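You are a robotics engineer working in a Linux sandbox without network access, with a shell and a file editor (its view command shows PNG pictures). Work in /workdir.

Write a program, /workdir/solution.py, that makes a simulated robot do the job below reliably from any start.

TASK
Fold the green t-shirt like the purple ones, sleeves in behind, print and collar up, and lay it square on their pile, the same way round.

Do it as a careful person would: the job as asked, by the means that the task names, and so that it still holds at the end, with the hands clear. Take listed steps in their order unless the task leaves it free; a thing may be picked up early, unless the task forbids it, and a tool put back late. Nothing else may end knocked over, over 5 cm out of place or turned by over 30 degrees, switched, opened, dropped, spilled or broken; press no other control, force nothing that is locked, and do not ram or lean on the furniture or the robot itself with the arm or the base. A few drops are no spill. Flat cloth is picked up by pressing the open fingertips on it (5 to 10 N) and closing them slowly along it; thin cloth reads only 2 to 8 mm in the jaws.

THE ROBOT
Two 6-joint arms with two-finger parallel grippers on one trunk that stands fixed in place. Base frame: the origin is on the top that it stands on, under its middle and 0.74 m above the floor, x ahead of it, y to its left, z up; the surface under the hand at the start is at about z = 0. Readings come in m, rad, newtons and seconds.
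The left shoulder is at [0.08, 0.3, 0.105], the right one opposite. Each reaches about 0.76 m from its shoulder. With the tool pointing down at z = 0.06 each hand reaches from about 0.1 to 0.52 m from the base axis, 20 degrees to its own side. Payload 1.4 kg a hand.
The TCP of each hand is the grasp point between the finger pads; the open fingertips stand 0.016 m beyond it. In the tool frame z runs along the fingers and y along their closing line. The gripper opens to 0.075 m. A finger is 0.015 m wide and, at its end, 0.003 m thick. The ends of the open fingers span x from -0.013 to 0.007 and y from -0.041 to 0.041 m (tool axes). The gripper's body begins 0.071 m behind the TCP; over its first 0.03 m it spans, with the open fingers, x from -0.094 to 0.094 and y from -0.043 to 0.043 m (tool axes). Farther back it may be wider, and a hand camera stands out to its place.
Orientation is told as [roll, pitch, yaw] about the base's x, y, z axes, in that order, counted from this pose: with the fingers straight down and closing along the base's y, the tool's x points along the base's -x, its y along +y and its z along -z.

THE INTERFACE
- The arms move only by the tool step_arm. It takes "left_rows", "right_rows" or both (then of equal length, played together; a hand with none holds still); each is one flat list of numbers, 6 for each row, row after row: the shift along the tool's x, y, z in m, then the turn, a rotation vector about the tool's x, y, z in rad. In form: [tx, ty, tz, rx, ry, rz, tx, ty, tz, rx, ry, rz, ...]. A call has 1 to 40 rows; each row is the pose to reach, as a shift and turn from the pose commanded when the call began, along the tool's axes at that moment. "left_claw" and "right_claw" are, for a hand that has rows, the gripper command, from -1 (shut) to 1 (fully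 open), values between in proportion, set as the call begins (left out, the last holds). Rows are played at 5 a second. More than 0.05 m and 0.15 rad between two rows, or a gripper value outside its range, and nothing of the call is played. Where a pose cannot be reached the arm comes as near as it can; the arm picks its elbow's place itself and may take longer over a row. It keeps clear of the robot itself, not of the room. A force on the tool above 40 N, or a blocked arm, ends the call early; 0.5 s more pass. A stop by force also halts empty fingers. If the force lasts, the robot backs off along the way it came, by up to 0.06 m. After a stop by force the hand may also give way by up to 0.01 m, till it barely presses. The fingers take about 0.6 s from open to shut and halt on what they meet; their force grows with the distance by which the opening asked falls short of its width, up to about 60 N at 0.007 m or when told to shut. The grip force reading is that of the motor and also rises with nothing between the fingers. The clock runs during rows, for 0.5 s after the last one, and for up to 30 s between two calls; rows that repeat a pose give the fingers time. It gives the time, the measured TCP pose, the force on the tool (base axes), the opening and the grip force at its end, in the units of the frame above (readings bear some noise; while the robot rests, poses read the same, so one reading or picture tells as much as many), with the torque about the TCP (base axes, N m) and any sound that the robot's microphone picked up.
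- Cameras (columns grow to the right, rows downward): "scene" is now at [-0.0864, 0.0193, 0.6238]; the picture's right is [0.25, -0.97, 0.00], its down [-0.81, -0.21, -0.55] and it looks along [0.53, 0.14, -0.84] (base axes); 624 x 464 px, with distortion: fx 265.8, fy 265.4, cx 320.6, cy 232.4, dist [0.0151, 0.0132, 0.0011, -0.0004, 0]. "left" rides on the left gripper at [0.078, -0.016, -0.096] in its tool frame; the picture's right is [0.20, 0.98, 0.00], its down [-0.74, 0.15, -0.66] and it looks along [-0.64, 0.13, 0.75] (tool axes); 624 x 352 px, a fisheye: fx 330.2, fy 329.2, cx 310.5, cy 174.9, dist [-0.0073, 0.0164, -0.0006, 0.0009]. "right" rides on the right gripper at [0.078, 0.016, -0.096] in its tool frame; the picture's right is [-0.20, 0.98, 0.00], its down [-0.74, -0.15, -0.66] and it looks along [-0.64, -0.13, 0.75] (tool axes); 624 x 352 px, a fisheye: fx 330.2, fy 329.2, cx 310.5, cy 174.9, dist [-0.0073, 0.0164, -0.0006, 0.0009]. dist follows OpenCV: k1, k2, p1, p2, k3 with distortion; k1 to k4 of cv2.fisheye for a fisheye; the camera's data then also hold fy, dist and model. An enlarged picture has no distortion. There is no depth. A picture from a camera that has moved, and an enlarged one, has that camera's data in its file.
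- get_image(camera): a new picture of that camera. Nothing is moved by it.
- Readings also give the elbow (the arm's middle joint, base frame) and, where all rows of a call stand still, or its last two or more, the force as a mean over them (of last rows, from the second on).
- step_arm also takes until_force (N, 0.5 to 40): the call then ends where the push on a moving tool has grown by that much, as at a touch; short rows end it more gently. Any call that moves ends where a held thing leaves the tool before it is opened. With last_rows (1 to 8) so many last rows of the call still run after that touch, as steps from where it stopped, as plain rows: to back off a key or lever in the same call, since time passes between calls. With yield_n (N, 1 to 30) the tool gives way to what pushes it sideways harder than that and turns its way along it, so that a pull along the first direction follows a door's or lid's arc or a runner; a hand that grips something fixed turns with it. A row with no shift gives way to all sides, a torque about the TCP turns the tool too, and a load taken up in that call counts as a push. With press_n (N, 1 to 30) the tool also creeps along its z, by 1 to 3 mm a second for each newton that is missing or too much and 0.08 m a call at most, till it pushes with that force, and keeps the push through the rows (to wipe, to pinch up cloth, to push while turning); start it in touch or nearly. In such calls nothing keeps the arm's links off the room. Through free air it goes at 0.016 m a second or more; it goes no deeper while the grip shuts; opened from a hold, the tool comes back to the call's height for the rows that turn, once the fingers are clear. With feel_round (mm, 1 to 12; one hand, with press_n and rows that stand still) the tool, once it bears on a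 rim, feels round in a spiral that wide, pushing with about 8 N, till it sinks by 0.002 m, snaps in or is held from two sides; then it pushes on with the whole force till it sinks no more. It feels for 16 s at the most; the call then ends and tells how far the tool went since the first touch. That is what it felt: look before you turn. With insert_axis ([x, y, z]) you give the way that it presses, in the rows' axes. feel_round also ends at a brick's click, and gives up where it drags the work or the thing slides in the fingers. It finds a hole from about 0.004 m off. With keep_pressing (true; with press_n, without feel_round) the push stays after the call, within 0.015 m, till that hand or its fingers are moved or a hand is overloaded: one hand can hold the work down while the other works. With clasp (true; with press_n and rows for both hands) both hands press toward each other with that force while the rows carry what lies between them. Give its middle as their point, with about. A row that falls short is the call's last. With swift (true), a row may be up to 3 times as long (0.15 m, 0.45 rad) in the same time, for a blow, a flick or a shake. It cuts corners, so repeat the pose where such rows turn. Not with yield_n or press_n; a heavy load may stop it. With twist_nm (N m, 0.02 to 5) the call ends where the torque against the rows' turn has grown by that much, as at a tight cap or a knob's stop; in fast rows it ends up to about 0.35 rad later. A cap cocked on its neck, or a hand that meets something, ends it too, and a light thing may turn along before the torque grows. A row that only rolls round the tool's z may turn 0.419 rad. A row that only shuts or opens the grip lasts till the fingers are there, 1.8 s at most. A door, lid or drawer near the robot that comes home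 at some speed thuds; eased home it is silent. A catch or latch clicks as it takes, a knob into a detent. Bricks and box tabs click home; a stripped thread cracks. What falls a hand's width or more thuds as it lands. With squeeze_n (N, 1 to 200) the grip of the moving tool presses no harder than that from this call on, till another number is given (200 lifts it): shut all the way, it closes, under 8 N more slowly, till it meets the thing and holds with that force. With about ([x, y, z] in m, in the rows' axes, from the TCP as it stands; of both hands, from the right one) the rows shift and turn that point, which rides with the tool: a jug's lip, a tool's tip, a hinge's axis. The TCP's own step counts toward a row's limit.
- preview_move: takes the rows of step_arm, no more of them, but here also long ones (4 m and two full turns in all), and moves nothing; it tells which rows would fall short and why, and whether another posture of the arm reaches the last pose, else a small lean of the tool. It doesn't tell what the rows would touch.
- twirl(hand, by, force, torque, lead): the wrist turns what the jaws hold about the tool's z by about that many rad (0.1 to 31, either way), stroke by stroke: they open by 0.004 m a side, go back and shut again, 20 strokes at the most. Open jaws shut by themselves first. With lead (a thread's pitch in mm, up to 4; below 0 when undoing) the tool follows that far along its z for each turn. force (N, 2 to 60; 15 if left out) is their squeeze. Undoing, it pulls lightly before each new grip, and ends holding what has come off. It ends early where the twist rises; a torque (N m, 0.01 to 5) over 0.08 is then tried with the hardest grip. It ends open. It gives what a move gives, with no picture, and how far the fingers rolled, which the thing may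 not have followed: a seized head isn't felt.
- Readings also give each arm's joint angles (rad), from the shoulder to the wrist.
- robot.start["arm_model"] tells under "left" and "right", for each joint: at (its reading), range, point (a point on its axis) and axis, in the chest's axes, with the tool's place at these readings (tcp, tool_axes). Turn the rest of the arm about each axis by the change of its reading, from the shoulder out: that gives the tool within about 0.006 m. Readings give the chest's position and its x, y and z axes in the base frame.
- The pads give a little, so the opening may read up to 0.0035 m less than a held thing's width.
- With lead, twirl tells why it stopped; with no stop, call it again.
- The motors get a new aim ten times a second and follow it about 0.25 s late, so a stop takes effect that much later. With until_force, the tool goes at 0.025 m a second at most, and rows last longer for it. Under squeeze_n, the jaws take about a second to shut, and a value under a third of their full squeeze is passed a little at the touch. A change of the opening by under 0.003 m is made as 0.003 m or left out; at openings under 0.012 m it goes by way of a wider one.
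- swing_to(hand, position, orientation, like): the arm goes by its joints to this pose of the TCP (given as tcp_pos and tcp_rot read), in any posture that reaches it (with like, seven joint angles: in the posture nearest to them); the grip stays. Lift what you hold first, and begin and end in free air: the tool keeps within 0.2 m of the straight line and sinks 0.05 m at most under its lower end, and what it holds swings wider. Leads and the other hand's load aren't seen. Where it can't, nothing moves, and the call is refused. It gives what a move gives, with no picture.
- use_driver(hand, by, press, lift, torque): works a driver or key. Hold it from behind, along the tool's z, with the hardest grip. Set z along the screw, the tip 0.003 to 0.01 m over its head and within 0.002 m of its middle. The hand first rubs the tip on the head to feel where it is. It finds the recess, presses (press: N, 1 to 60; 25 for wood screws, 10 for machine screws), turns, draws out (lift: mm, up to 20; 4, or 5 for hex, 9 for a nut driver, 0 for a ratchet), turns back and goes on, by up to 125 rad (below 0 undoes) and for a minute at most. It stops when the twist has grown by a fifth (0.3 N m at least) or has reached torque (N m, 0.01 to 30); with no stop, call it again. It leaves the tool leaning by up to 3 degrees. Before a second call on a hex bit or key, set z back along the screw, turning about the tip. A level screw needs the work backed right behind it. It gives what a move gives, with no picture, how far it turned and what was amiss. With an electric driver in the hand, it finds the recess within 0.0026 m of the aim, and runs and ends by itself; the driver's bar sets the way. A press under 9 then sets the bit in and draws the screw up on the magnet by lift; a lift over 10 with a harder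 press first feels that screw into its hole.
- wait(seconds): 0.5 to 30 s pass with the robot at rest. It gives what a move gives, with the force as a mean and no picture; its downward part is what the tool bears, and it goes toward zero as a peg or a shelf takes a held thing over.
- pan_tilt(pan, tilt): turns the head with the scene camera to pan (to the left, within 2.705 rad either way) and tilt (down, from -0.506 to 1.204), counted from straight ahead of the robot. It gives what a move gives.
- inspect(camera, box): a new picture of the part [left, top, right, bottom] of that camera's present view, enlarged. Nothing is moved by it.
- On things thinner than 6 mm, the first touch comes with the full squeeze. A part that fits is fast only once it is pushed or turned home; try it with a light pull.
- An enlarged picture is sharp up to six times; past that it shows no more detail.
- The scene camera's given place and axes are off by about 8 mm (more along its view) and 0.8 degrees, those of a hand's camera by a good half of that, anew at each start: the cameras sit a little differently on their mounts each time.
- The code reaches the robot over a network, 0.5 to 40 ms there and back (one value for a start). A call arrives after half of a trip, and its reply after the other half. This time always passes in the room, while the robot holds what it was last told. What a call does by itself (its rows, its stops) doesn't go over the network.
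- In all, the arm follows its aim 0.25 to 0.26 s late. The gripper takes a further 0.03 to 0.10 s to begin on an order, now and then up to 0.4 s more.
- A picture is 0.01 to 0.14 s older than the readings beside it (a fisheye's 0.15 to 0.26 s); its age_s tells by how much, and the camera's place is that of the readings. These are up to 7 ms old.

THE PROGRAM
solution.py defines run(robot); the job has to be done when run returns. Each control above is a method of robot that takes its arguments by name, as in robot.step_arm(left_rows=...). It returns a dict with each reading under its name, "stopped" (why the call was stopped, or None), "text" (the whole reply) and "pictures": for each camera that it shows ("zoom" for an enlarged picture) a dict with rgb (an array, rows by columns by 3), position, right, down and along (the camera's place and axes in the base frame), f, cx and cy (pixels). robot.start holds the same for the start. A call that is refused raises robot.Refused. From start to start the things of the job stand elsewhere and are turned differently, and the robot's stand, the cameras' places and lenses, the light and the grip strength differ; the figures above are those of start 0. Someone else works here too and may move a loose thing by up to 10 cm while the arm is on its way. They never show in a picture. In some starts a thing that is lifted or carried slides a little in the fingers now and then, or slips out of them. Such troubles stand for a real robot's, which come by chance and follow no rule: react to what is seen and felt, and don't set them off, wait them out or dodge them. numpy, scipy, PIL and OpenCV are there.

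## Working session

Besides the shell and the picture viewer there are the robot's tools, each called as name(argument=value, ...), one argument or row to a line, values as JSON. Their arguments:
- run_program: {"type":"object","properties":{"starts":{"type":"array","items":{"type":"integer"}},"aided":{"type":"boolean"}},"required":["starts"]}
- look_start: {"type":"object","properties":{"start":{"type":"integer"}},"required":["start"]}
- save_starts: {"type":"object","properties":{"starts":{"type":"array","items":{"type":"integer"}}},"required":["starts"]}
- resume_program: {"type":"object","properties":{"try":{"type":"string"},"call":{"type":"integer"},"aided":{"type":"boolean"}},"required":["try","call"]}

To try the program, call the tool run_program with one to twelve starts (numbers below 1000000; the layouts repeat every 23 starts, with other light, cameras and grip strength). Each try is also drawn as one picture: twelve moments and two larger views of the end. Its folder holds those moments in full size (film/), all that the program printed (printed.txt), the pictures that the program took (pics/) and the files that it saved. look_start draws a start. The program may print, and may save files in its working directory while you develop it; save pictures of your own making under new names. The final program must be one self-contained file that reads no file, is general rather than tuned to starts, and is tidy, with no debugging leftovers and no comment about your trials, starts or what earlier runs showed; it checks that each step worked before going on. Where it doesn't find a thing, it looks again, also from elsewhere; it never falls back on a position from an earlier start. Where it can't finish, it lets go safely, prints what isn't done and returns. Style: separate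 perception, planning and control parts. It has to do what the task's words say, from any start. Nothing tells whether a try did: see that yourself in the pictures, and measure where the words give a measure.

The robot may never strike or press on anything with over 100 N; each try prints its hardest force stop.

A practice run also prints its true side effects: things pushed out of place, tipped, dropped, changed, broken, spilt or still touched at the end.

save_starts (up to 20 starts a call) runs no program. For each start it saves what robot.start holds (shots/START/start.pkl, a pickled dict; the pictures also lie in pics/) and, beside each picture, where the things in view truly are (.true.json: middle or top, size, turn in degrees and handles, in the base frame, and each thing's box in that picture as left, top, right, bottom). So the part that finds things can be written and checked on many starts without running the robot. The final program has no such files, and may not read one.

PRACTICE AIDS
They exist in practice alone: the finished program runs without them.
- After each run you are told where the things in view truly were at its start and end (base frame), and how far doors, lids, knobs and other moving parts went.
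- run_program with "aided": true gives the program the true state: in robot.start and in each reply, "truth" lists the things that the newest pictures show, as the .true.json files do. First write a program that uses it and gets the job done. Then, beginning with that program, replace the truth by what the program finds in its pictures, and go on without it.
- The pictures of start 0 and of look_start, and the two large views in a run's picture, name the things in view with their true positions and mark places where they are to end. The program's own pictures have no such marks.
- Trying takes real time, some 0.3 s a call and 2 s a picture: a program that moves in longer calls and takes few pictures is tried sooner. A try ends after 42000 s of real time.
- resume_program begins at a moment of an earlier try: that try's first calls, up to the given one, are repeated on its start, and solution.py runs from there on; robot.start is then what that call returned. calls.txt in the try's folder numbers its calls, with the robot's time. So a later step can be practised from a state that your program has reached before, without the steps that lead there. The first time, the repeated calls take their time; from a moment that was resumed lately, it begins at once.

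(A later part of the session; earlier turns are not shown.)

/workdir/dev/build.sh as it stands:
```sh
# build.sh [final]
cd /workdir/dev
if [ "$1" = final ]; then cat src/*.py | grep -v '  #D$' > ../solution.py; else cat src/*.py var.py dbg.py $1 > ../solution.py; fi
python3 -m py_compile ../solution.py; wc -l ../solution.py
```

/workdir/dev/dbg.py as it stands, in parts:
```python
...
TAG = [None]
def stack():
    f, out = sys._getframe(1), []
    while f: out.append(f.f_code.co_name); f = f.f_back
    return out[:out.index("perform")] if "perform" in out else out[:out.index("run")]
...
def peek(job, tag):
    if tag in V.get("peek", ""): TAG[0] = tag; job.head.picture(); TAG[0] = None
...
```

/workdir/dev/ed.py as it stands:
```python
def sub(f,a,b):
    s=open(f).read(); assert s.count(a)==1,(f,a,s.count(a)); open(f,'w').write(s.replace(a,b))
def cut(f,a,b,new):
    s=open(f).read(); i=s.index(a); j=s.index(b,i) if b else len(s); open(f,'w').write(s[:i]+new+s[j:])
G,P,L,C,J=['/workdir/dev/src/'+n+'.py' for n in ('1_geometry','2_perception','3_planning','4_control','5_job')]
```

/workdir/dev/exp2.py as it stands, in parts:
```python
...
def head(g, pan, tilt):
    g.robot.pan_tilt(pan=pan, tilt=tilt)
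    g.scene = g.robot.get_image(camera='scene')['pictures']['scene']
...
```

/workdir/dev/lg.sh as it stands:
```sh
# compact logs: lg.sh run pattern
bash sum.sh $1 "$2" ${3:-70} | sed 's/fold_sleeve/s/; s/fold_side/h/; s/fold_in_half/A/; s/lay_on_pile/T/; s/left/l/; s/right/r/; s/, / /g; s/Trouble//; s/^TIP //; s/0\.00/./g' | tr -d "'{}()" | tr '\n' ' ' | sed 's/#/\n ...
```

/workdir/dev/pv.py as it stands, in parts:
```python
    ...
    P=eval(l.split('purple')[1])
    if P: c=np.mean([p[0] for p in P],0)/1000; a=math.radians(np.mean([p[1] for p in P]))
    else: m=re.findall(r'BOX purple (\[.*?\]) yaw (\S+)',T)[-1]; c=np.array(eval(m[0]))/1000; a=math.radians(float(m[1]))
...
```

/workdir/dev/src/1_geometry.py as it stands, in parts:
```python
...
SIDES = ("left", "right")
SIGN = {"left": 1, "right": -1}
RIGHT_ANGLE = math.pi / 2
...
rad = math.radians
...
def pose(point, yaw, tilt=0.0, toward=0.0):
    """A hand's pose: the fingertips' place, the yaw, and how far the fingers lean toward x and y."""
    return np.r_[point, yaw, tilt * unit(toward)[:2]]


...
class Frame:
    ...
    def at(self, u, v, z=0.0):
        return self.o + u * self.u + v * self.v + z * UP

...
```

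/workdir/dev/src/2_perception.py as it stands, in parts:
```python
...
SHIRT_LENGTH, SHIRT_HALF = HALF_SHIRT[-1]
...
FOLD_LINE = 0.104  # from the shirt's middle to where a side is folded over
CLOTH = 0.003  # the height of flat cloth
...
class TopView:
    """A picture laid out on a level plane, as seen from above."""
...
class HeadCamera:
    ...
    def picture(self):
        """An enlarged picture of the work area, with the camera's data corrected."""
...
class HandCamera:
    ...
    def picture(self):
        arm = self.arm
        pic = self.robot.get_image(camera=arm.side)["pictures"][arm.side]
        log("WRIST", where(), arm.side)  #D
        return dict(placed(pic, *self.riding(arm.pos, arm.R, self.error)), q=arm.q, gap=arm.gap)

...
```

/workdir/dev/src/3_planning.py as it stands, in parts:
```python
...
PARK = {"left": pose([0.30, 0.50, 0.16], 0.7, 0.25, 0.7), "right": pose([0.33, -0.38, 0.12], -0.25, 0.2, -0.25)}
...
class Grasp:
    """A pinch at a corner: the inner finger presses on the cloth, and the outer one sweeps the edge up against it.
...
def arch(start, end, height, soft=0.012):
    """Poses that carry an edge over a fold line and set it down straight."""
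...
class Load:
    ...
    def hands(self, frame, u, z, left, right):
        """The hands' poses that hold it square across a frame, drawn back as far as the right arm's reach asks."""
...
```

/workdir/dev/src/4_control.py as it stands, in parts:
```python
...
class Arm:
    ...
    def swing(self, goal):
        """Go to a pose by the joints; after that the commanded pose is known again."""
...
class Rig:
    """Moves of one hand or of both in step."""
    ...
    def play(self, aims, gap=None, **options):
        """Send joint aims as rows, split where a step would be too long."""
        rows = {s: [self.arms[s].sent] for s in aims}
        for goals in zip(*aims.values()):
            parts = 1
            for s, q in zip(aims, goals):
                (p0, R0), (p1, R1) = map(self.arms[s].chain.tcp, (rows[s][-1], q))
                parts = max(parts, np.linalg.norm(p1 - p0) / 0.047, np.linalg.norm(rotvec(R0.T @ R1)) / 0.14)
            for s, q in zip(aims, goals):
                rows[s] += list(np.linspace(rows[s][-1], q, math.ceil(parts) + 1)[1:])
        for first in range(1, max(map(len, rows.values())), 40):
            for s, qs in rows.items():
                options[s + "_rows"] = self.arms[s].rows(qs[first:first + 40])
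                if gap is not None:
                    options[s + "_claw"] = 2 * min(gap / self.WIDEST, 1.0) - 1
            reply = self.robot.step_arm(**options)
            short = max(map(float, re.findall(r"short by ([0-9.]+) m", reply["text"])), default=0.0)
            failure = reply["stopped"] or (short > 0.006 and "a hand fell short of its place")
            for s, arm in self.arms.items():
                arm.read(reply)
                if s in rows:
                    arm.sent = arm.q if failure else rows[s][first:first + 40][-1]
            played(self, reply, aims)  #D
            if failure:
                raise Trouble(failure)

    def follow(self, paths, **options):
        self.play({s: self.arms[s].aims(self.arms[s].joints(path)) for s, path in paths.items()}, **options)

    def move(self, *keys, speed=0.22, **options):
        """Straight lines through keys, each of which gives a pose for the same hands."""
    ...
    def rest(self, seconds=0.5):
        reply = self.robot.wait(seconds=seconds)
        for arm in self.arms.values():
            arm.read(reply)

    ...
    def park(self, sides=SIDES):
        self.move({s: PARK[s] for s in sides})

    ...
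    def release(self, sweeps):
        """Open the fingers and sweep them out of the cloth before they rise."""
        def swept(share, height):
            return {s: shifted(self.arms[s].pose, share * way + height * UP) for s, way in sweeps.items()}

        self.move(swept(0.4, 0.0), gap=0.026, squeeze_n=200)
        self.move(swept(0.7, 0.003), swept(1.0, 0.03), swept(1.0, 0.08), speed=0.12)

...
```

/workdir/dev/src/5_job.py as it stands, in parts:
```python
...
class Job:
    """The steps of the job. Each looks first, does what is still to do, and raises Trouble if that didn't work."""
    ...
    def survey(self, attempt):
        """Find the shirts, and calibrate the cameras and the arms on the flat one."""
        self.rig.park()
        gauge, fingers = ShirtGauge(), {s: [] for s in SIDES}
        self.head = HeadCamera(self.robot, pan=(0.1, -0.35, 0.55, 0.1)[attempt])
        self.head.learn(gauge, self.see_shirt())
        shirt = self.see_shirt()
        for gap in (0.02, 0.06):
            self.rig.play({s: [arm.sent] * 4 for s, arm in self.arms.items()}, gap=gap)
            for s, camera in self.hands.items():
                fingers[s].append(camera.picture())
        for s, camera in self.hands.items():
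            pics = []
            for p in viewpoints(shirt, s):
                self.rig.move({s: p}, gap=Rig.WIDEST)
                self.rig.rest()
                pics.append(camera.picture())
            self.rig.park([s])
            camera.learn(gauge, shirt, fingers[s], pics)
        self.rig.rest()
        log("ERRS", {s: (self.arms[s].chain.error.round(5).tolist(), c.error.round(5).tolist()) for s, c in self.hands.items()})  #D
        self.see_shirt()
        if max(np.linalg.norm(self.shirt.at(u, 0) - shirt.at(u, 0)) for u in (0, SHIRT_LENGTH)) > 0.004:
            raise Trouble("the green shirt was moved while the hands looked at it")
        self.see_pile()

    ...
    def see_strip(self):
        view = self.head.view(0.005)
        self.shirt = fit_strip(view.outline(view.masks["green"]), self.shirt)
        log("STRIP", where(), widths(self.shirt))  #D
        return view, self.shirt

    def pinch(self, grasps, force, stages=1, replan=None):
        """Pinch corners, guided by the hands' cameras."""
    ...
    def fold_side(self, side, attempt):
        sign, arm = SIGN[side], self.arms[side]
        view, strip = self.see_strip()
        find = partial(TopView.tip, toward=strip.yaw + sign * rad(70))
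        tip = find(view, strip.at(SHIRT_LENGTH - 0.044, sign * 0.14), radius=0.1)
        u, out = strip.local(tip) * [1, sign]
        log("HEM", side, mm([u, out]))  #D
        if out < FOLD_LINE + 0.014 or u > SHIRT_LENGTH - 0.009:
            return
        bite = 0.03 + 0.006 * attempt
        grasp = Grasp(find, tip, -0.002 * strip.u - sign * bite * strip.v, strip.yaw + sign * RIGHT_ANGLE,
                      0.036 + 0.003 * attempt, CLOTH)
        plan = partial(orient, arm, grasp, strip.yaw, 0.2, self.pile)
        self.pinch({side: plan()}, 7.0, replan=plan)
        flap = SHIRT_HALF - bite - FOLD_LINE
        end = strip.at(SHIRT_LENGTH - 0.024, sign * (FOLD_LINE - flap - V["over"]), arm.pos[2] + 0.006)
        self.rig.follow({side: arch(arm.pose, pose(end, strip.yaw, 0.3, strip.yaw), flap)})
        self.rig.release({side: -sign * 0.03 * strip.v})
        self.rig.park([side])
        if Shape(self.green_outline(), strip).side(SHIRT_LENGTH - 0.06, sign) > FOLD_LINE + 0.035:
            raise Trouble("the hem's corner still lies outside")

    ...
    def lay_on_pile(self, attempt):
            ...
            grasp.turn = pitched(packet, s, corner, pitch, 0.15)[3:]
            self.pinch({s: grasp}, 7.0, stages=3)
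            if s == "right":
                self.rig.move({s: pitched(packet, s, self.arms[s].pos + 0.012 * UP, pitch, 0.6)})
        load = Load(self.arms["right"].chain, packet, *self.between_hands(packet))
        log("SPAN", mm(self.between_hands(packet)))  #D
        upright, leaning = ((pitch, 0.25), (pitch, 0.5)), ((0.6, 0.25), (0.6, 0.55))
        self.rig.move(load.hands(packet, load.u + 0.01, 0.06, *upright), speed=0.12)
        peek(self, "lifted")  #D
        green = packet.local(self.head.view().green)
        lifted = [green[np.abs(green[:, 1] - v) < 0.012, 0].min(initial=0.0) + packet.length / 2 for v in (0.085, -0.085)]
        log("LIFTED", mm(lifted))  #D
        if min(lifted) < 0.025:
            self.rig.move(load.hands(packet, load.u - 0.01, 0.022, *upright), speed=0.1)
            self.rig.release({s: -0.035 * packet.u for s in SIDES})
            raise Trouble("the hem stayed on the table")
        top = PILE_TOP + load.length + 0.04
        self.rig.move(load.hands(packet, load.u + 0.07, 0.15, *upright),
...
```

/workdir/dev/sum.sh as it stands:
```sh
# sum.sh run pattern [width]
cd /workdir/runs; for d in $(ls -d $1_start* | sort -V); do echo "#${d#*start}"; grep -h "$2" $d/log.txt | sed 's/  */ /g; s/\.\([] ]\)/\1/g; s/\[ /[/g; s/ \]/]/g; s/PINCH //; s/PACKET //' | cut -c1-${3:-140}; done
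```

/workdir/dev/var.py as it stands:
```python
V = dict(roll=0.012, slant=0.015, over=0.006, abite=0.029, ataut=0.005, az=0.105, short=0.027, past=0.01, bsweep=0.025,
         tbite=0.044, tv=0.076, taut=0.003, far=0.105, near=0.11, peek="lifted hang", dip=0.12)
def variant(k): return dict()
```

View /workdir/pics/m.png

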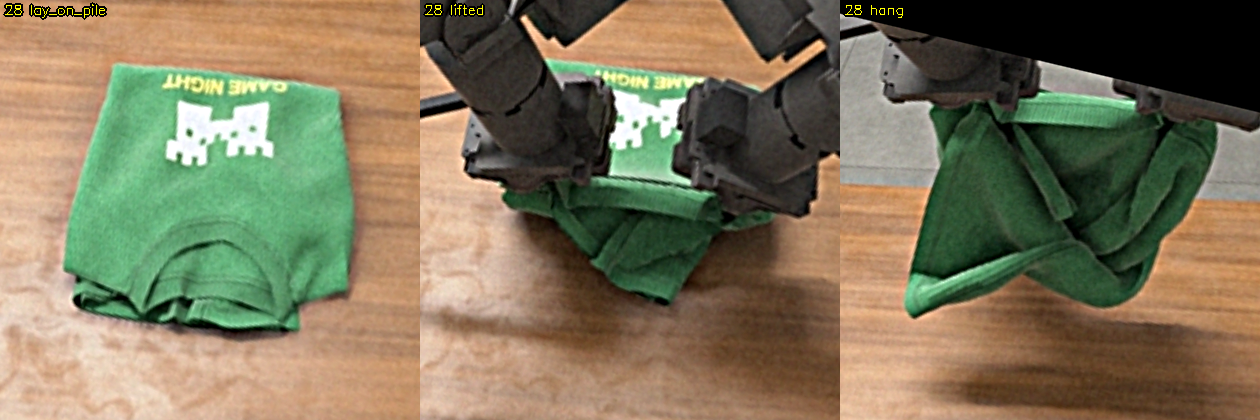

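```bash
cd /workdir/dev; python3 - <<'E'
from ed import *
sub(J,'''        self.rig.park()
        gauge,''','''        for s, arm in self.arms.items():
            arm.swing(PARK[s])
        gauge,''')
sub(J,'''        peek(self, "lifted")  #D
''','''        peek(self, "lifted"); [c.picture() for c in self.hands.values()]  #D
''')
E
bash build.sh; grep STRIP ../runs/031*/log.txt
```

```text
1153 ../solution.py
STRIP fold_side [(105, 106), (104, 104), (101, 100), (95, 97), (135, 128), (176, 153), (93, 91)]
STRIP fold_side [(105, 106), (104, 104), (101, 101), (97, 96), (137, 90), (175, 79), (87, 59)]
STRIP fold_in_half [(106, 104), (105, 106), (103, 104), (102, 102), (98, 100), (87, 90), (79, 73)]
```

run_program(
  starts=[27,31,32,35,37,41],
  aided=true,
)

```text
start 27: the program ran to its end; ended at 270 s after 227 calls; force stops 0; side effects: none; picture: runs/032_start27/film.png
truly, at the start (base frame, m): green t-shirt middle [0.305, -0.035, 0.002], its own corners (two of the hem, then the upper outer ends) [[0.567, 0.145, 0.002], [0.563, -0.219, 0.003], [0.176, -0.308, 0.003], [0.181, 0.241, 0.003]], the middle of its top edge [0.081, -0.033, 0.002], 100% lying open; folded purple t-shirt middle [0.379, 0.356, 0.031], turned 83.0 degrees; folded purple t-shirt middle [0.372, 0.35, 0.01], turned 80.0 degrees
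truly, at the end (base frame, m): green t-shirt middle [0.386, 0.365, 0.055], its own corners (two of the hem, then the upper outer ends) [[0.268, 0.33, 0.052], [0.288, 0.396, 0.063], [0.334, 0.351, 0.047], [0.417, 0.349, 0.046]], the middle of its top edge [0.277, 0.362, 0.05], 28% lying open; folded purple t-shirt middle [0.377, 0.354, 0.031], turned 82.0 degrees; folded purple t-shirt middle [0.371, 0.349, 0.01], turned 80.0 degrees
Not done: square it on the pile (its corners lie up to 3.4 cm off the pile's, and cloth sticks out by 1.8 cm).

start 31: the program ran to its end; ended at 259 s after 207 calls; force stops 0; side effects: none; picture: runs/032_start31/film.png
truly, at the start (base frame, m): green t-shirt middle [0.315, 0.022, 0.002], its own corners (two of the hem, then the upper outer ends) [[0.59, 0.179, 0.002], [0.556, -0.184, 0.003], [0.162, -0.239, 0.003], [0.214, 0.307, 0.003]], the middle of its top edge [0.092, 0.043, 0.002], 100% lying open; folded purple t-shirt middle [0.396, 0.414, 0.031], turned 90.0 degrees; folded purple t-shirt middle [0.391, 0.408, 0.01], turned 87.0 degrees
truly, at the end (base frame, m): green t-shirt middle [0.4, 0.418, 0.054], its own corners (two of the hem, then the upper outer ends) [[0.29, 0.373, 0.055], [0.288, 0.462, 0.055], [0.365, 0.402, 0.047], [0.442, 0.386, 0.049]], the middle of its top edge [0.288, 0.396, 0.05], 29% lying open; folded purple t-shirt middle [0.395, 0.413, 0.031], turned 90.0 degrees; folded purple t-shirt middle [0.389, 0.407, 0.01], turned 87.0 degrees
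Not done: square it on the pile (its corners lie up to 2.6 cm off the pile's, and cloth sticks out by 1.5 cm).

start 32: the program ran to its end; ended at 259 s after 210 calls; force stops 0; side effects: none; picture: runs/032_start32/film.png
truly, at the start (base frame, m): green t-shirt middle [0.317, 0.012, 0.002], its own corners (two of the hem, then the upper outer ends) [[0.586, 0.18, 0.002], [0.567, -0.184, 0.003], [0.176, -0.255, 0.003], [0.205, 0.293, 0.003]], the middle of its top edge [0.094, 0.024, 0.002], 100% lying open; folded purple t-shirt middle [0.444, 0.38, 0.031], turned 89.0 degrees; folded purple t-shirt middle [0.439, 0.374, 0.01], turned 87.0 degrees
truly, at the end (base frame, m): green t-shirt middle [0.459, 0.387, 0.059], its own corners (two of the hem, then the upper outer ends) [[0.466, 0.362, 0.043], [0.364, 0.438, 0.052], [0.466, 0.41, 0.059], [0.483, 0.328, 0.046]], the middle of its top edge [0.338, 0.374, 0.043], 27% lying open; folded purple t-shirt middle [0.443, 0.379, 0.031], turned 89.0 degrees; folded purple t-shirt middle [0.437, 0.373, 0.01], turned 87.0 degrees
Not done: square it on the pile (its corners lie up to 3.7 cm off the pile's, and cloth sticks out by 1.4 cm).

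start 35: the program ran to its end; ended at 243 s after 204 calls; force stops 0; side effects: none; picture: runs/032_start35/film.png
truly, at the start (base frame, m): green t-shirt middle [0.311, -0.006, 0.002], its own corners (two of the hem, then the upper outer ends) [[0.564, 0.186, 0.002], [0.577, -0.179, 0.003], [0.193, -0.284, 0.003], [0.174, 0.265, 0.003]], the middle of its top edge [0.087, -0.013, 0.002], 100% lying open; folded purple t-shirt middle [0.402, 0.392, 0.031], turned 112.0 degrees; folded purple t-shirt middle [0.399, 0.384, 0.01], turned 109.0 degrees
truly, at the end (base frame, m): green t-shirt middle [0.41, 0.395, 0.054], its own corners (two of the hem, then the upper outer ends) [[0.323, 0.329, 0.051], [0.294, 0.398, 0.054], [0.393, 0.369, 0.046], [0.473, 0.361, 0.06]], the middle of its top edge [0.306, 0.345, 0.043], 29% lying open; folded purple t-shirt middle [0.4, 0.39, 0.031], turned 111.0 degrees; folded purple t-shirt middle [0.397, 0.383, 0.01], turned 109.0 degrees
The green shirt lies folded on the pile.

start 37: the program ran to its end; ended at 256 s after 219 calls; force stops 0; side effects: none; picture: runs/032_start37/film.png
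truly, at the start (base frame, m): green t-shirt middle [0.299, -0.026, 0.002], its own corners (two of the hem, then the upper outer ends) [[0.553, 0.164, 0.002], [0.564, -0.201, 0.003], [0.18, -0.304, 0.003], [0.164, 0.245, 0.003]], the middle of its top edge [0.075, -0.033, 0.002], 100% lying open; folded purple t-shirt middle [0.387, 0.357, 0.031], turned 102.0 degrees; folded purple t-shirt middle [0.383, 0.35, 0.01], turned 99.0 degrees
truly, at the end (base frame, m): green t-shirt middle [0.398, 0.367, 0.055], its own corners (two of the hem, then the upper outer ends) [[0.284, 0.32, 0.053], [0.288, 0.379, 0.056], [0.39, 0.382, 0.046], [0.437, 0.362, 0.047]], the middle of its top edge [0.285, 0.337, 0.05], 28% lying open; folded purple t-shirt middle [0.387, 0.357, 0.031], turned 102.0 degrees; folded purple t-shirt middle [0.383, 0.35, 0.01], turned 99.0 degrees
The green shirt lies folded on the pile.

start 41: the program ran to its end; ended at 257 s after 215 calls; force stops 0; side effects: none; picture: runs/032_start41/film.png
truly, at the start (base frame, m): green t-shirt middle [0.31, 0.05, 0.002], its own corners (two of the hem, then the upper outer ends) [[0.587, 0.204, 0.002], [0.549, -0.159, 0.003], [0.155, -0.21, 0.003], [0.212, 0.336, 0.003]], the middle of its top edge [0.087, 0.073, 0.002], 100% lying open; folded purple t-shirt middle [0.392, 0.434, 0.031], turned 90.0 degrees; folded purple t-shirt middle [0.387, 0.427, 0.01], turned 88.0 degrees
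truly, at the end (base frame, m): green t-shirt middle [0.396, 0.442, 0.054], its own corners (two of the hem, then the upper outer ends) [[0.283, 0.4, 0.049], [0.282, 0.488, 0.056], [0.39, 0.432, 0.046], [0.435, 0.419, 0.063]], the middle of its top edge [0.283, 0.424, 0.049], 29% lying open; folded purple t-shirt middle [0.392, 0.433, 0.031], turned 90.0 degrees; folded purple t-shirt middle [0.386, 0.427, 0.01], turned 88.0 degrees
Not done: square it on the pile (its corners lie up to 2.9 cm off the pile's, and cloth sticks out by 1.4 cm).
```

```bash
cd /workdir/dev; bash lg.sh 032 "^TIP\|^PINCH\|^FAIL.*Trou\|^LIFTED\|^SLANT\|^RESULT\|^SPAN\|^STRIP fold_in" 120
python3 - <<'E'
from ed import *
sub('pv.py',"    if P: c=","    if 0: c=")
E
cat > four.sh <<'E'
# four.sh run cols : strip, turned, hang, placed
python3 tv.py $2 0.006 0.06,0.62,-0.15,0.18 0.64 $1:fold_in_half#0; cp ../pics/m.png /tmp/a.png
python3 zv.py $2 211 0.16 "$1:lay_on_pile#0@0.32,0,0" "$1:hang@0.42,0,0.15"; cp ../pics/m.png /tmp/b.png; python3 pv.py $2 $1 211; python3 -c "
import cv2,numpy as np
I=[cv2.imread(f) for f in('/tmp/a.png','/tmp/b.png','/workdir/pics/m.png')]
cv2.imwrite('/workdir/pics/m.png',np.vstack([cv2.resize(c,(I[0].shape[1],c.shape[0])) for c in I]))"
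E
bash four.sh 032 6
```

```text
#27 s r [1 -3] [-2 -3] z 0 s [.23] moved [10] s l [-1 3] [0 2] z -1 s [.23] moved [8] h r [2 -2] [1 -4] z 1 h [.26] moved [11] h l [-3 0] [1 0] z -2 h [.29] moved [9] STRIP A [106 107 108 108 105 105 105 105 103 102 99 100 89 97] FAIL 0 a hand fell short of its place STRIP A [108 107 108 108 105 107 105 104 105 101 101 100 94 95] A l [2 2] [-1 4] z 0 A r [3 4] [4 -2] z 2 A [.47 .31] moved [18 19] SPAN [28 3 75] T r [0 0] [1 3] z 3 T [.39] moved [19] T l [-8 0] [-6 -2] z 0 T l [-5 -2] [6 -2] z 0 T [.7] moved [18] SPAN [-77 -2 81] LIFTED [70 66] SLANT 42 9 RESULT [6 9] 10.5 [222 219] off 34 out 18 
#31 s r [0 0] [3 -2] z 0 s [.22] moved [10] s l [2 1] [1 0] z 0 s [.26] moved [7] h r [2 -1] [2 -3] z -1 h [.26] moved [7] h l [1 1] [-1 5] z 0 h [.18] moved [12] STRIP A [109 110 111 111 110 109 109 109 109 107 104 102 97 93] A l [0 -2] [4 2] z 4 A r [3 2] [3 -2] z 5 A [.42 .44] moved [19 17] SPAN [26 -1 84] T r [5 -5] [8 -3] z 3 T r [3 -7] [1 -3] z 4 T [.59] moved [15] T l [-5 0] [-2 -3] z 3 T [.66] moved [22] SPAN [-75 -1 82] LIFTED [71 68] SLANT 10 -7 RESULT [4 3] 5.8 [215 231] off 26 out 15 
#32 s r [0 1] [3 0] z 1 s [.21] moved [9] s l [-1 1] [1 2] z 0 s [.24] moved [7] h r [-4 1] [0 2] z 2 h [.27] moved [5] h l [-11 -2] [5 -9] z 4 h l [-12 -1] [2 3] z 3 h [.27] moved [7] STRIP A [111 109 111 111 108 110 108 104 105 97 104 89 96 73] A l [3 5] [-3 6] z 0 A r [9 4] [7 -5] z 4 A r [10 7] [2 0] z 4 A [.45 .45] moved [24 21] SPAN [31 2 76] T r [-2 -5] [1 -4] z 3 T [.42] moved [18] T l [-4 6] [-3 4] z 1 T [.72] moved [22] SPAN [-65 -1 81] LIFTED [63 41] SLANT 111 107 RESULT [13 -2] -6.6 [218 249] off 37 out 14 
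#35 s r [3 -3] [-2 -4] z -2 s [.27] moved [12] s l [-2 3] [-1 1] z -1 s [.27] moved [12] h r [-1 0] [-1 -3] z -2 h [.32] moved [11] h l [-2 -1] [1 0] z -2 h [.25] moved [9] STRIP A [107 106 106 106 103 104 104 100 104 97 106 95 106 91] A l [2 5] [0 6] z 1 A r [4 -2] [2 -6] z 2 A [.42 .4] moved [16 18] SPAN [23 2 82] T r [-1 -3] [2 -2] z 1 T [.46] moved [18] T l [-6 3] [-2 1] z -1 T [.49] moved [21] SPAN [-77 0 80] LIFTED [57 59] SLANT 34 -25 RESULT [6 1] 2.6 [237 224] off 14 out 12 
#37 s r [2 -3] [-1 -2] z -3 s [.29] moved [11] s l [-1 -6] [2 1] z 1 s [.24] moved [8] h r [0 -2] [0 -1] z -3 h [.31] moved [10] h l [1 0] [-1 2] z 0 h [.31] moved [3] STRIP A [105 104 106 106 104 104 103 101 101 100 95 95 96 87] A l [4 -1] [1 2] z 0 A r [8 0] [5 -8] z 3 A r [3 0] [-5 2] z 2 A [.46 .34] moved [20 17] SPAN [28 0 75] T r [-1 0] [0 -5] z 1 T [.41] moved [17] T l [-3 3] [-2 2] z 1 T [.7] moved [20] SPAN [-76 5 75] LIFTED [59 62] SLANT 39 6 RESULT [11 11] 3.1 [229 210] off 20 out 10 
#41 s r [4 -2] [2 -4] z -2 s [.22] moved [7] s l [2 3] [-3 2] z -1 s [.29] moved [12] h r [0 2] [3 -2] z -3 h [.28] moved [7] h l [-3 1] [0 0] z -1 h [.32] moved [11] STRIP A [101 102 103 104 101 102 102 104 100 111 94 112 87 112] A l [7 3] [3 8] z 2 A r [5 1] [4 -4] z 1 A [.43 .43] moved [19 17] SPAN [23 -2 75] T r [-1 -3] [2 0] z 0 T [.38] moved [18] T l [-2 7] [0 5] z 2 T [.76] moved [24] SPAN [-81 -2 81] LIFTED [69 54] SLANT 55 1 RESULT [1 9] 8.7 [225 215] off 29 out 14 
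```

View /workdir/pics/m.png

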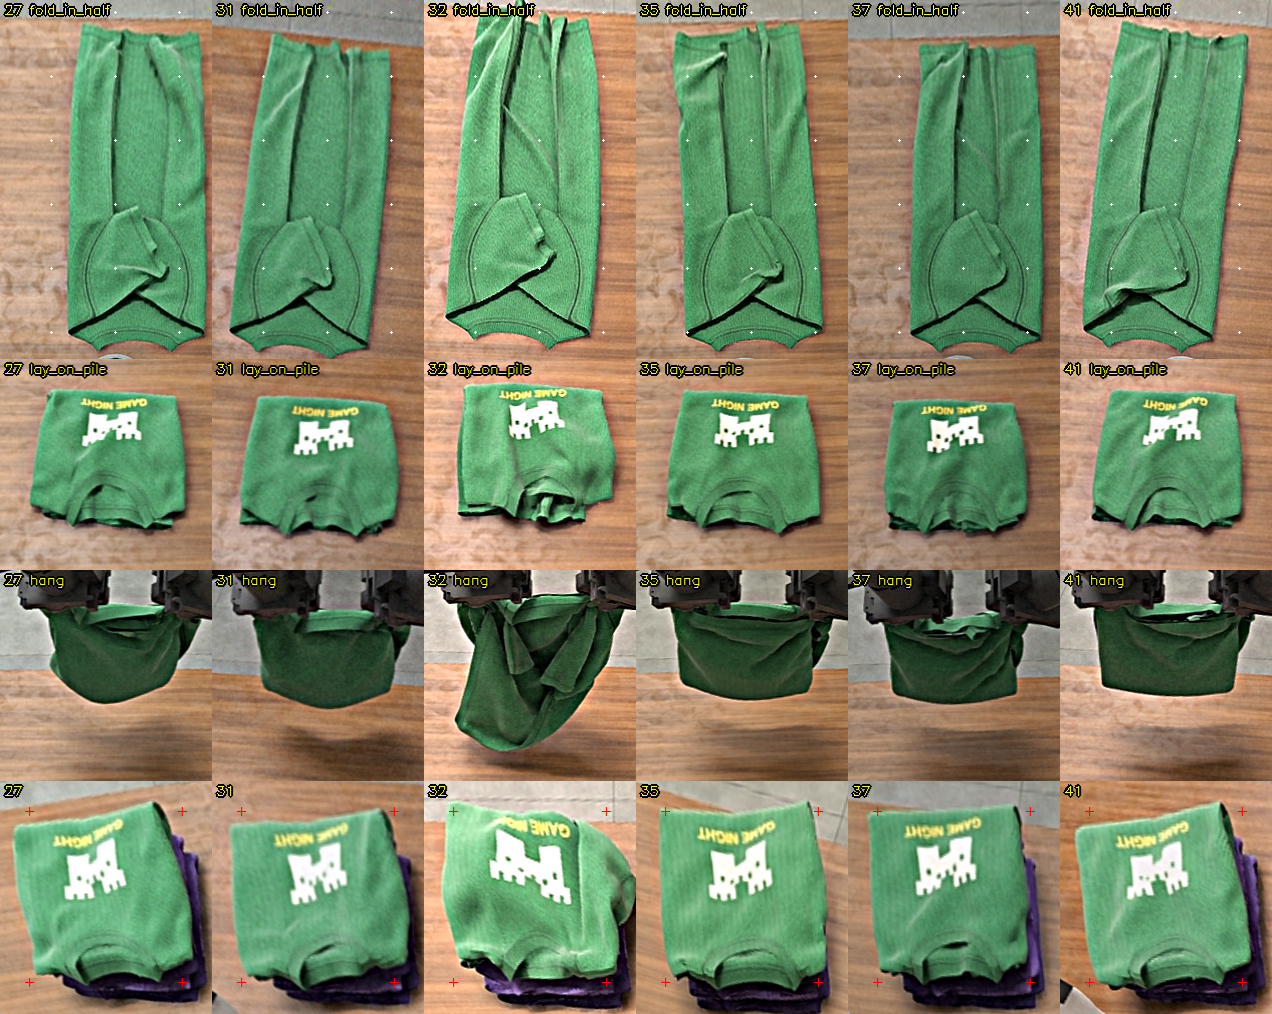

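```bash
cd /workdir/dev; bash lg.sh 032 "^CAL\|^HEM" 120 | cut -c1-260; grep -B2 "^FAIL 0 Trouble" ../runs/032*27/log.txt | cut -c1-360; python3 tv.py 3 0.004 0.36,0.66,-0.22,0.24 0.9 032/32,31:fold_side#0,fold_side#1,fold_side#3 031:fold_side#0,fold_side#1,fold_side#3
```

```text
#27 CAL [0 0 0 0 3 0 -2 0 -1] 0.31 CAL [11 0 0 51 23 -17 7 2 0 5 2 1 -1 -6 -3] 0.54 CAL [8 -1 -1 -53 -12 -27 11 0 2 3 2 2 -9 -1 -2] 0.46 HEM r [462 155] HEM l [446 150] 
#31 CAL [0 0 7 0 -7 0 7 2 -1] 0.36 CAL [30 1 1 50 2 101 0 0 2 -2 -2 0 -21 -2 -3] 0.64 CAL [-1 1 0 28 -2 -2 -6 -3 1 -3 3 -3 -14 11 7] 0.44 HEM r [442 170] HEM l [437 162] 
#32 CAL [0 0 -14 -1 8 0 -9 -2 1] 0.38 CAL [17 0 -1 -104 36 -1 -11 8 1 -6 6 2 -13 0 -1] 0.62 CAL [21 1 0 -18 20 -36 -5 3 1 9 2 -2 -8 6 3] 0.50 HEM r [438 164] HEM l [431 175] 
#35 CAL [0 0 2 -1 1 0 0 -1 1] 0.35 CAL [16 0 0 97 -28 -7 5 10 3 -1 -1 -1 -12 -3 -3] 0.50 CAL [7 1 1 42 -1 29 4 8 1 1 4 5 -11 -1 -2] 0.57 HEM r [429 165] HEM l [429 176] 
#37 CAL [0 0 13 -2 -6 0 7 -2 0] 0.40 CAL [9 -1 0 -51 14 -13 16 10 2 7 5 6 -7 -2 -1] 0.53 CAL [7 1 1 70 1 2 14 7 1 3 3 2 -8 10 7] 0.44 HEM r [432 163] HEM l [426 174] 
#41 CAL [0 0 0 2 3 0 -2 1 -2] 0.40 CAL [15 0 0 2 15 -29 6 -6 1 3 -1 2 -6 6 4] 0.52 CAL [13 0 1 36 -7 -53 9 -8 -1 -1 2 4 -6 10 4] 0.48 HEM r [451 151] HEM l [420 186] 
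  fold_in_half land t=142.1  | l [106, 61, 8] F [2.3, -0.8, 8.6] gap 0.0458 | r [102, -125, 10] F [2.6, 2.1, 7.9] gap 0.0455
  fold_in_half land t=143.0  | l [106, 62, 7] F [-1.8, 0.7, 9.9] gap 0.0458 | r [103, -126, 9] F [-4.2, 0.4, 6.0] gap 0.0455 right hand out of reach, approached as far as the arm can: row 2 (row 2: the arm would meet the robot's body; short by 0.011 m and 0.052 rad)
FAIL 0 Trouble('a hand fell short of its place')
```

View /workdir/pics/m.png

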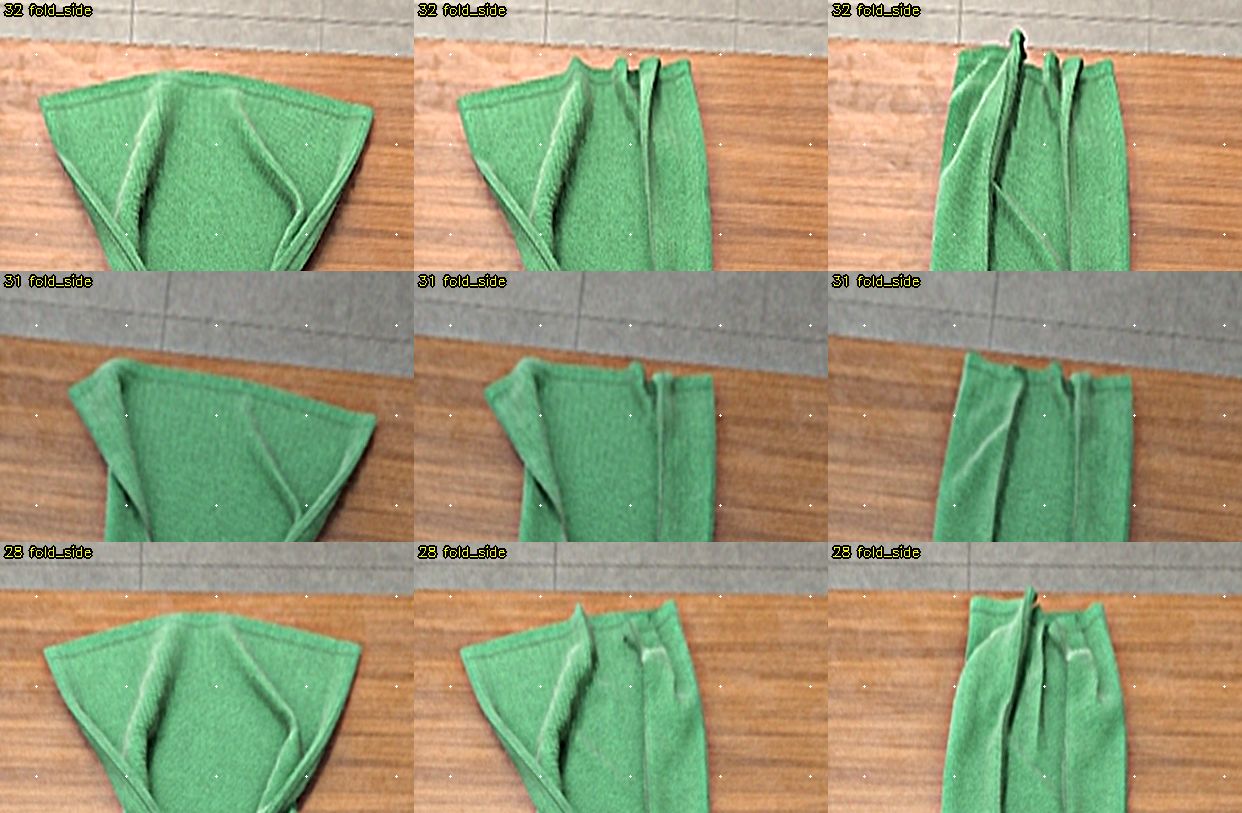

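```bash
cd /workdir/dev; cat > f3.py <<'E'
def hem_first(self, side, attempt):
    sign, arm = SIGN[side], self.arms[side]
    view = self.head.view(); strip = self.shirt
    find = partial(TopView.tip, toward=strip.yaw + sign * rad(45))
    tip = find(view, strip.at(SHIRT_LENGTH - 0.02, sign * 0.16), radius=0.1)
    bite = 0.026
    grasp = Grasp(find, tip, -0.012 * strip.u - sign * bite * strip.v, strip.yaw + sign * RIGHT_ANGLE, 0.036, CLOTH)
    plan = partial(orient, arm, grasp, strip.yaw, 0.2, self.pile)
    self.pinch({side: plan()}, 7.0, replan=plan)
    flap = SHIRT_HALF - bite - 0.004 - FOLD_LINE - 0.004
    end = strip.at(SHIRT_LENGTH - 0.016 - 0.02, sign * (FOLD_LINE + 0.008 - flap), arm.pos[2] + 0.004)
    self.rig.follow({side: arch(arm.pose, pose(end, strip.yaw - sign * 0.3, 0.3, strip.yaw), flap)})
    self.rig.release({side: -sign * 0.03 * strip.v})
    self.rig.park([side]); self.head.picture()
def steps(self):
    sides = SIDES[::-1]
    return [("", self.survey), *(("", partial(hem_first, self, s)) for s in sides), *(("", partial(self.fold_sleeve, s)) for s in sides), ("", self.last)]
def last(self, a): self.see_strip()
Job.last = last; Job.steps = steps
E
bash build.sh f3.py
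```

```text
1172 ../solution.py
```

run_program(
  starts=[28,32,35],
  aided=true,
)

```text
start 28: the program ran to its end; ended at 138 s after 119 calls; force stops 0; side effects: none; picture: runs/033_start28/film.png
truly, at the start (base frame, m): green t-shirt middle [0.325, 0.017, 0.002], its own corners (two of the hem, then the upper outer ends) [[0.585, 0.199, 0.002], [0.584, -0.166, 0.003], [0.197, -0.257, 0.003], [0.198, 0.292, 0.003]], the middle of its top edge [0.101, 0.018, 0.002], 100% lying open; folded purple t-shirt middle [0.461, 0.394, 0.031], turned 88.0 degrees; folded purple t-shirt middle [0.455, 0.388, 0.01], turned 86.0 degrees
truly, at the end (base frame, m): green t-shirt middle [0.33, 0.01, 0.007], its own corners (two of the hem, then the upper outer ends) [[0.544, 0.025, 0.015], [0.533, -0.002, 0.016], [0.206, 0.058, 0.012], [0.195, -0.037, 0.016]], the middle of its top edge [0.114, 0.013, 0.002], 53% lying open; folded purple t-shirt middle [0.461, 0.394, 0.031], turned 88.0 degrees; folded purple t-shirt middle [0.455, 0.388, 0.01], turned 86.0 degrees
The green shirt lies folded on the pile.

start 32: the program ran to its end; ended at 135 s after 119 calls; force stops 0; side effects: none; picture: runs/033_start32/film.png
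truly, at the start (base frame, m): green t-shirt middle [0.317, 0.012, 0.002], its own corners (two of the hem, then the upper outer ends) [[0.586, 0.18, 0.002], [0.567, -0.184, 0.003], [0.176, -0.255, 0.003], [0.205, 0.293, 0.003]], the middle of its top edge [0.094, 0.024, 0.002], 100% lying open; folded purple t-shirt middle [0.444, 0.38, 0.031], turned 89.0 degrees; folded purple t-shirt middle [0.439, 0.374, 0.01], turned 87.0 degrees
truly, at the end (base frame, m): green t-shirt middle [0.331, 0.008, 0.007], its own corners (two of the hem, then the upper outer ends) [[0.572, 0.046, 0.019], [0.543, -0.035, 0.018], [0.204, 0.055, 0.008], [0.206, -0.016, 0.018]], the middle of its top edge [0.117, 0.027, 0.002], 56% lying open; folded purple t-shirt middle [0.444, 0.38, 0.031], turned 89.0 degrees; folded purple t-shirt middle [0.439, 0.374, 0.01], turned 87.0 degrees
The green shirt lies folded on the pile.

start 35: the program ran to its end; ended at 130 s after 116 calls; force stops 0; side effects: none; picture: runs/033_start35/film.png
truly, at the start (base frame, m): green t-shirt middle [0.311, -0.006, 0.002], its own corners (two of the hem, then the upper outer ends) [[0.564, 0.186, 0.002], [0.577, -0.179, 0.003], [0.193, -0.284, 0.003], [0.174, 0.265, 0.003]], the middle of its top edge [0.087, -0.013, 0.002], 100% lying open; folded purple t-shirt middle [0.402, 0.392, 0.031], turned 112.0 degrees; folded purple t-shirt middle [0.399, 0.384, 0.01], turned 109.0 degrees
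truly, at the end (base frame, m): green t-shirt middle [0.319, -0.013, 0.007], its own corners (two of the hem, then the upper outer ends) [[0.527, 0.038, 0.012], [0.542, -0.037, 0.013], [0.191, 0.02, 0.01], [0.201, -0.056, 0.02]], the middle of its top edge [0.101, -0.023, 0.002], 55% lying open; folded purple t-shirt middle [0.402, 0.392, 0.031], turned 112.0 degrees; folded purple t-shirt middle [0.399, 0.384, 0.01], turned 109.0 degrees
The green shirt lies folded on the pile.
```

```bash
cd /workdir/dev; bash lg.sh 033 "^FAIL\|^STRIP" 120; python3 tv.py 6 0.006 0.06,0.62,-0.15,0.18 0.64 033:hem_first,last
```

```text
#28 STRIP last [109 107 105 105 101 102 103 100 100 98 102 100 97 80] 
#32 STRIP last [114 113 113 113 109 111 111 109 116 107 118 103 109 92] 
#35 STRIP last [108 107 107 108 106 106 105 104 106 104 106 107 101 101] 
```

View /workdir/pics/m.png

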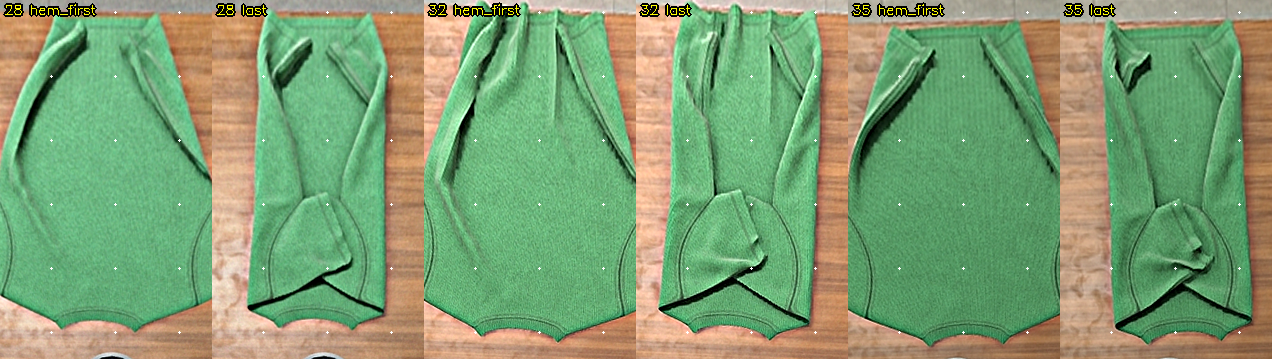

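```bash
cd /workdir/dev; python3 - <<'E'
from ed import *
cut(J,'''        flap = SHIRT_HALF - bite - FOLD_LINE
''','''        self.rig.release({side: -sign * 0.03 * strip.v})''','''        flap, level = SHIRT_HALF - bite - FOLD_LINE, arm.pos[2]
        self.rig.move(*({side: pose(strip.at(SHIRT_LENGTH - back, sign * (FOLD_LINE + beyond), level + height),
                                    strip.yaw, 0.3, strip.yaw)}
                        for back, beyond, height in ((0.05, flap - 0.002, 0.04), (0.042, flap - V["hout"], 0.078), (0.034, 0.0, 0.075),
                                                     (0.03, -0.6 * flap, 0.042), (0.028, -flap - V["over"], V["hz"]))), speed=0.08)
''')
E
sed -i 's/over=0.006,/over=0.002, hout=0.016, hz=0.012,/' var.py
cat > f4.py <<'E'
all_steps = Job.steps
def steps(self): return all_steps(self)[:5] + [("", self.last)]
def last(self, a): self.see_strip()
Job.last = last; Job.steps = steps
E
bash build.sh f4.py
```

```text
1159 ../solution.py
```

run_program(
  starts=[28,32,35,42],
  aided=true,
)

```text
start 28: the program ran to its end; ended at 134 s after 119 calls; force stops 0; side effects: none; picture: runs/034_start28/film.png
truly, at the start (base frame, m): green t-shirt middle [0.325, 0.017, 0.002], its own corners (two of the hem, then the upper outer ends) [[0.585, 0.199, 0.002], [0.584, -0.166, 0.003], [0.197, -0.257, 0.003], [0.198, 0.292, 0.003]], the middle of its top edge [0.101, 0.018, 0.002], 100% lying open; folded purple t-shirt middle [0.461, 0.394, 0.031], turned 88.0 degrees; folded purple t-shirt middle [0.455, 0.388, 0.01], turned 86.0 degrees
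truly, at the end (base frame, m): green t-shirt middle [0.329, 0.011, 0.007], its own corners (two of the hem, then the upper outer ends) [[0.567, 0.015, 0.023], [0.55, -0.003, 0.016], [0.208, 0.058, 0.012], [0.229, -0.025, 0.019]], the middle of its top edge [0.109, 0.023, 0.002], 53% lying open; folded purple t-shirt middle [0.461, 0.394, 0.031], turned 88.0 degrees; folded purple t-shirt middle [0.455, 0.388, 0.01], turned 86.0 degrees
The green shirt lies folded on the pile.

start 32: the program ran to its end; ended at 136 s after 121 calls; force stops 0; side effects: none; picture: runs/034_start32/film.png
truly, at the start (base frame, m): green t-shirt middle [0.317, 0.012, 0.002], its own corners (two of the hem, then the upper outer ends) [[0.586, 0.18, 0.002], [0.567, -0.184, 0.003], [0.176, -0.255, 0.003], [0.205, 0.293, 0.003]], the middle of its top edge [0.094, 0.024, 0.002], 100% lying open; folded purple t-shirt middle [0.444, 0.38, 0.031], turned 89.0 degrees; folded purple t-shirt middle [0.439, 0.374, 0.01], turned 87.0 degrees
truly, at the end (base frame, m): green t-shirt middle [0.323, 0.011, 0.007], its own corners (two of the hem, then the upper outer ends) [[0.57, 0.015, 0.022], [0.552, -0.035, 0.019], [0.21, 0.053, 0.007], [0.223, -0.014, 0.018]], the middle of its top edge [0.104, 0.039, 0.002], 55% lying open; folded purple t-shirt middle [0.444, 0.38, 0.031], turned 89.0 degrees; folded purple t-shirt middle [0.439, 0.374, 0.01], turned 87.0 degrees
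The green shirt lies folded on the pile.

start 35: the program ran to its end; ended at 133 s after 122 calls; force stops 0; side effects: none; picture: runs/034_start35/film.png
truly, at the start (base frame, m): green t-shirt middle [0.311, -0.006, 0.002], its own corners (two of the hem, then the upper outer ends) [[0.564, 0.186, 0.002], [0.577, -0.179, 0.003], [0.193, -0.284, 0.003], [0.174, 0.265, 0.003]], the middle of its top edge [0.087, -0.013, 0.002], 100% lying open; folded purple t-shirt middle [0.402, 0.392, 0.031], turned 112.0 degrees; folded purple t-shirt middle [0.399, 0.384, 0.01], turned 109.0 degrees
truly, at the end (base frame, m): green t-shirt middle [0.31, -0.012, 0.007], its own corners (two of the hem, then the upper outer ends) [[0.537, 0.024, 0.009], [0.551, -0.025, 0.017], [0.191, 0.021, 0.011], [0.199, -0.055, 0.019]], the middle of its top edge [0.089, -0.021, 0.002], 56% lying open; folded purple t-shirt middle [0.402, 0.392, 0.031], turned 112.0 degrees; folded purple t-shirt middle [0.399, 0.384, 0.01], turned 109.0 degrees
The green shirt lies folded on the pile.

start 42: the program ran to its end; ended at 137 s after 134 calls; force stops 0; side effects: none; picture: runs/034_start42/film.png
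truly, at the start (base frame, m): green t-shirt middle [0.311, -0.022, 0.002], its own corners (two of the hem, then the upper outer ends) [[0.581, 0.146, 0.002], [0.561, -0.219, 0.003], [0.169, -0.289, 0.003], [0.199, 0.259, 0.003]], the middle of its top edge [0.088, -0.01, 0.002], 100% lying open; folded purple t-shirt middle [0.456, 0.347, 0.031], turned 79.0 degrees; folded purple t-shirt middle [0.45, 0.342, 0.01], turned 76.0 degrees
truly, at the end (base frame, m): green t-shirt middle [0.313, -0.022, 0.006], its own corners (two of the hem, then the upper outer ends) [[0.543, -0.022, 0.011], [0.55, -0.088, 0.021], [0.194, 0.034, 0.009], [0.206, -0.056, 0.017]], the middle of its top edge [0.091, -0.003, 0.002], 57% lying open; folded purple t-shirt middle [0.456, 0.347, 0.031], turned 79.0 degrees; folded purple t-shirt middle [0.45, 0.342, 0.01], turned 76.0 degrees
The green shirt lies folded on the pile.
```

```bash
cd /workdir/dev; bash lg.sh 034 "^FAIL\|^STRIP last\|^HEM" 120; python3 tv.py 4 0.006 0.34,0.64,-0.2,0.22 0.75 034:fold_side#0 034:last
```

```text
#28 HEM r [434 159] HEM l [419 179] STRIP last [105 104 107 108 108 108 107 106 102 104 88 97 88 84] 
#32 HEM r [436 165] HEM l [429 185] STRIP last [107 107 112 111 113 113 114 113 112 107 101 96 100 83] 
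#35 HEM r [427 167] HEM l [430 184] STRIP last [105 106 108 109 109 110 113 110 116 107 108 98 105 90] 
#42 HEM r [434 167] HEM l [436 175] STRIP last [104 104 108 108 109 109 112 112 110 113 105 110 93 104] 
```

View /workdir/pics/m.png

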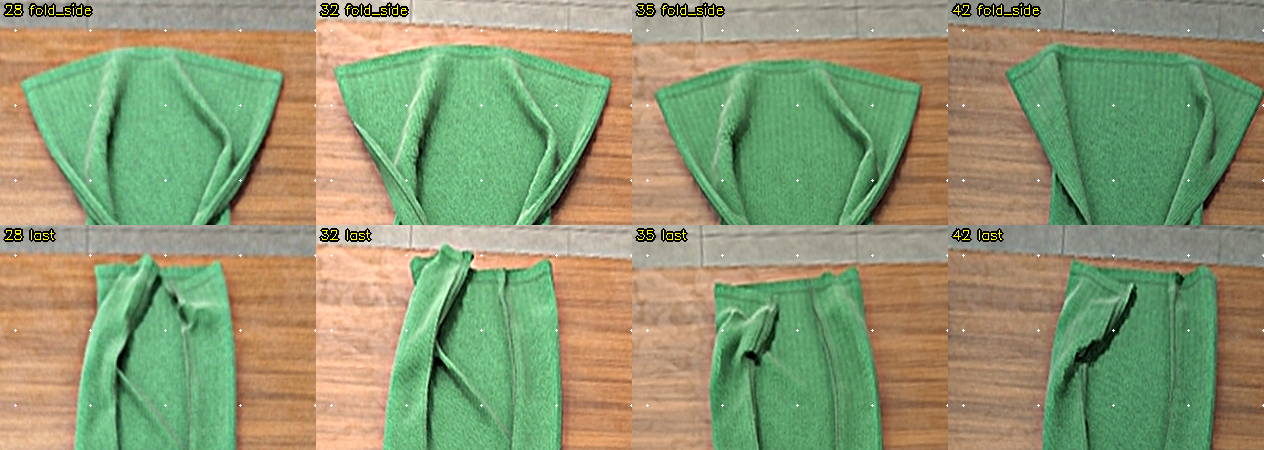

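```bash
cd /workdir/dev; cat > f5.py <<'E'
real_move, real_init = Rig.move, Job.__init__
JOB = []
def init(self, robot): real_init(self, robot); JOB.append(self)
def move(self, *keys, **o):
    st = stack()
    if V["film"] in st and not {"approach", "land", "park", "pinch"} & set(st):
        def shot(k):
            self.rest(); TAG[0] = "film"
            for s in k:
                if s in V["cams"]: JOB[0].hands[s].picture()
            if "head" in V["cams"]: JOB[0].head.picture()
            TAG[0] = None
        if "release" not in st and V.get("first"): shot(keys[0])
        for k in keys: real_move(self, k, **o); shot(k)
    else: real_move(self, *keys, **o)
Rig.move, Job.__init__ = move, init
E
echo 'V.update(film="fold_side", cams="left", first=1)' > /tmp/v.py; bash build.sh "f4.py f5.py /tmp/v.py"
```

```text
1176 ../solution.py
```

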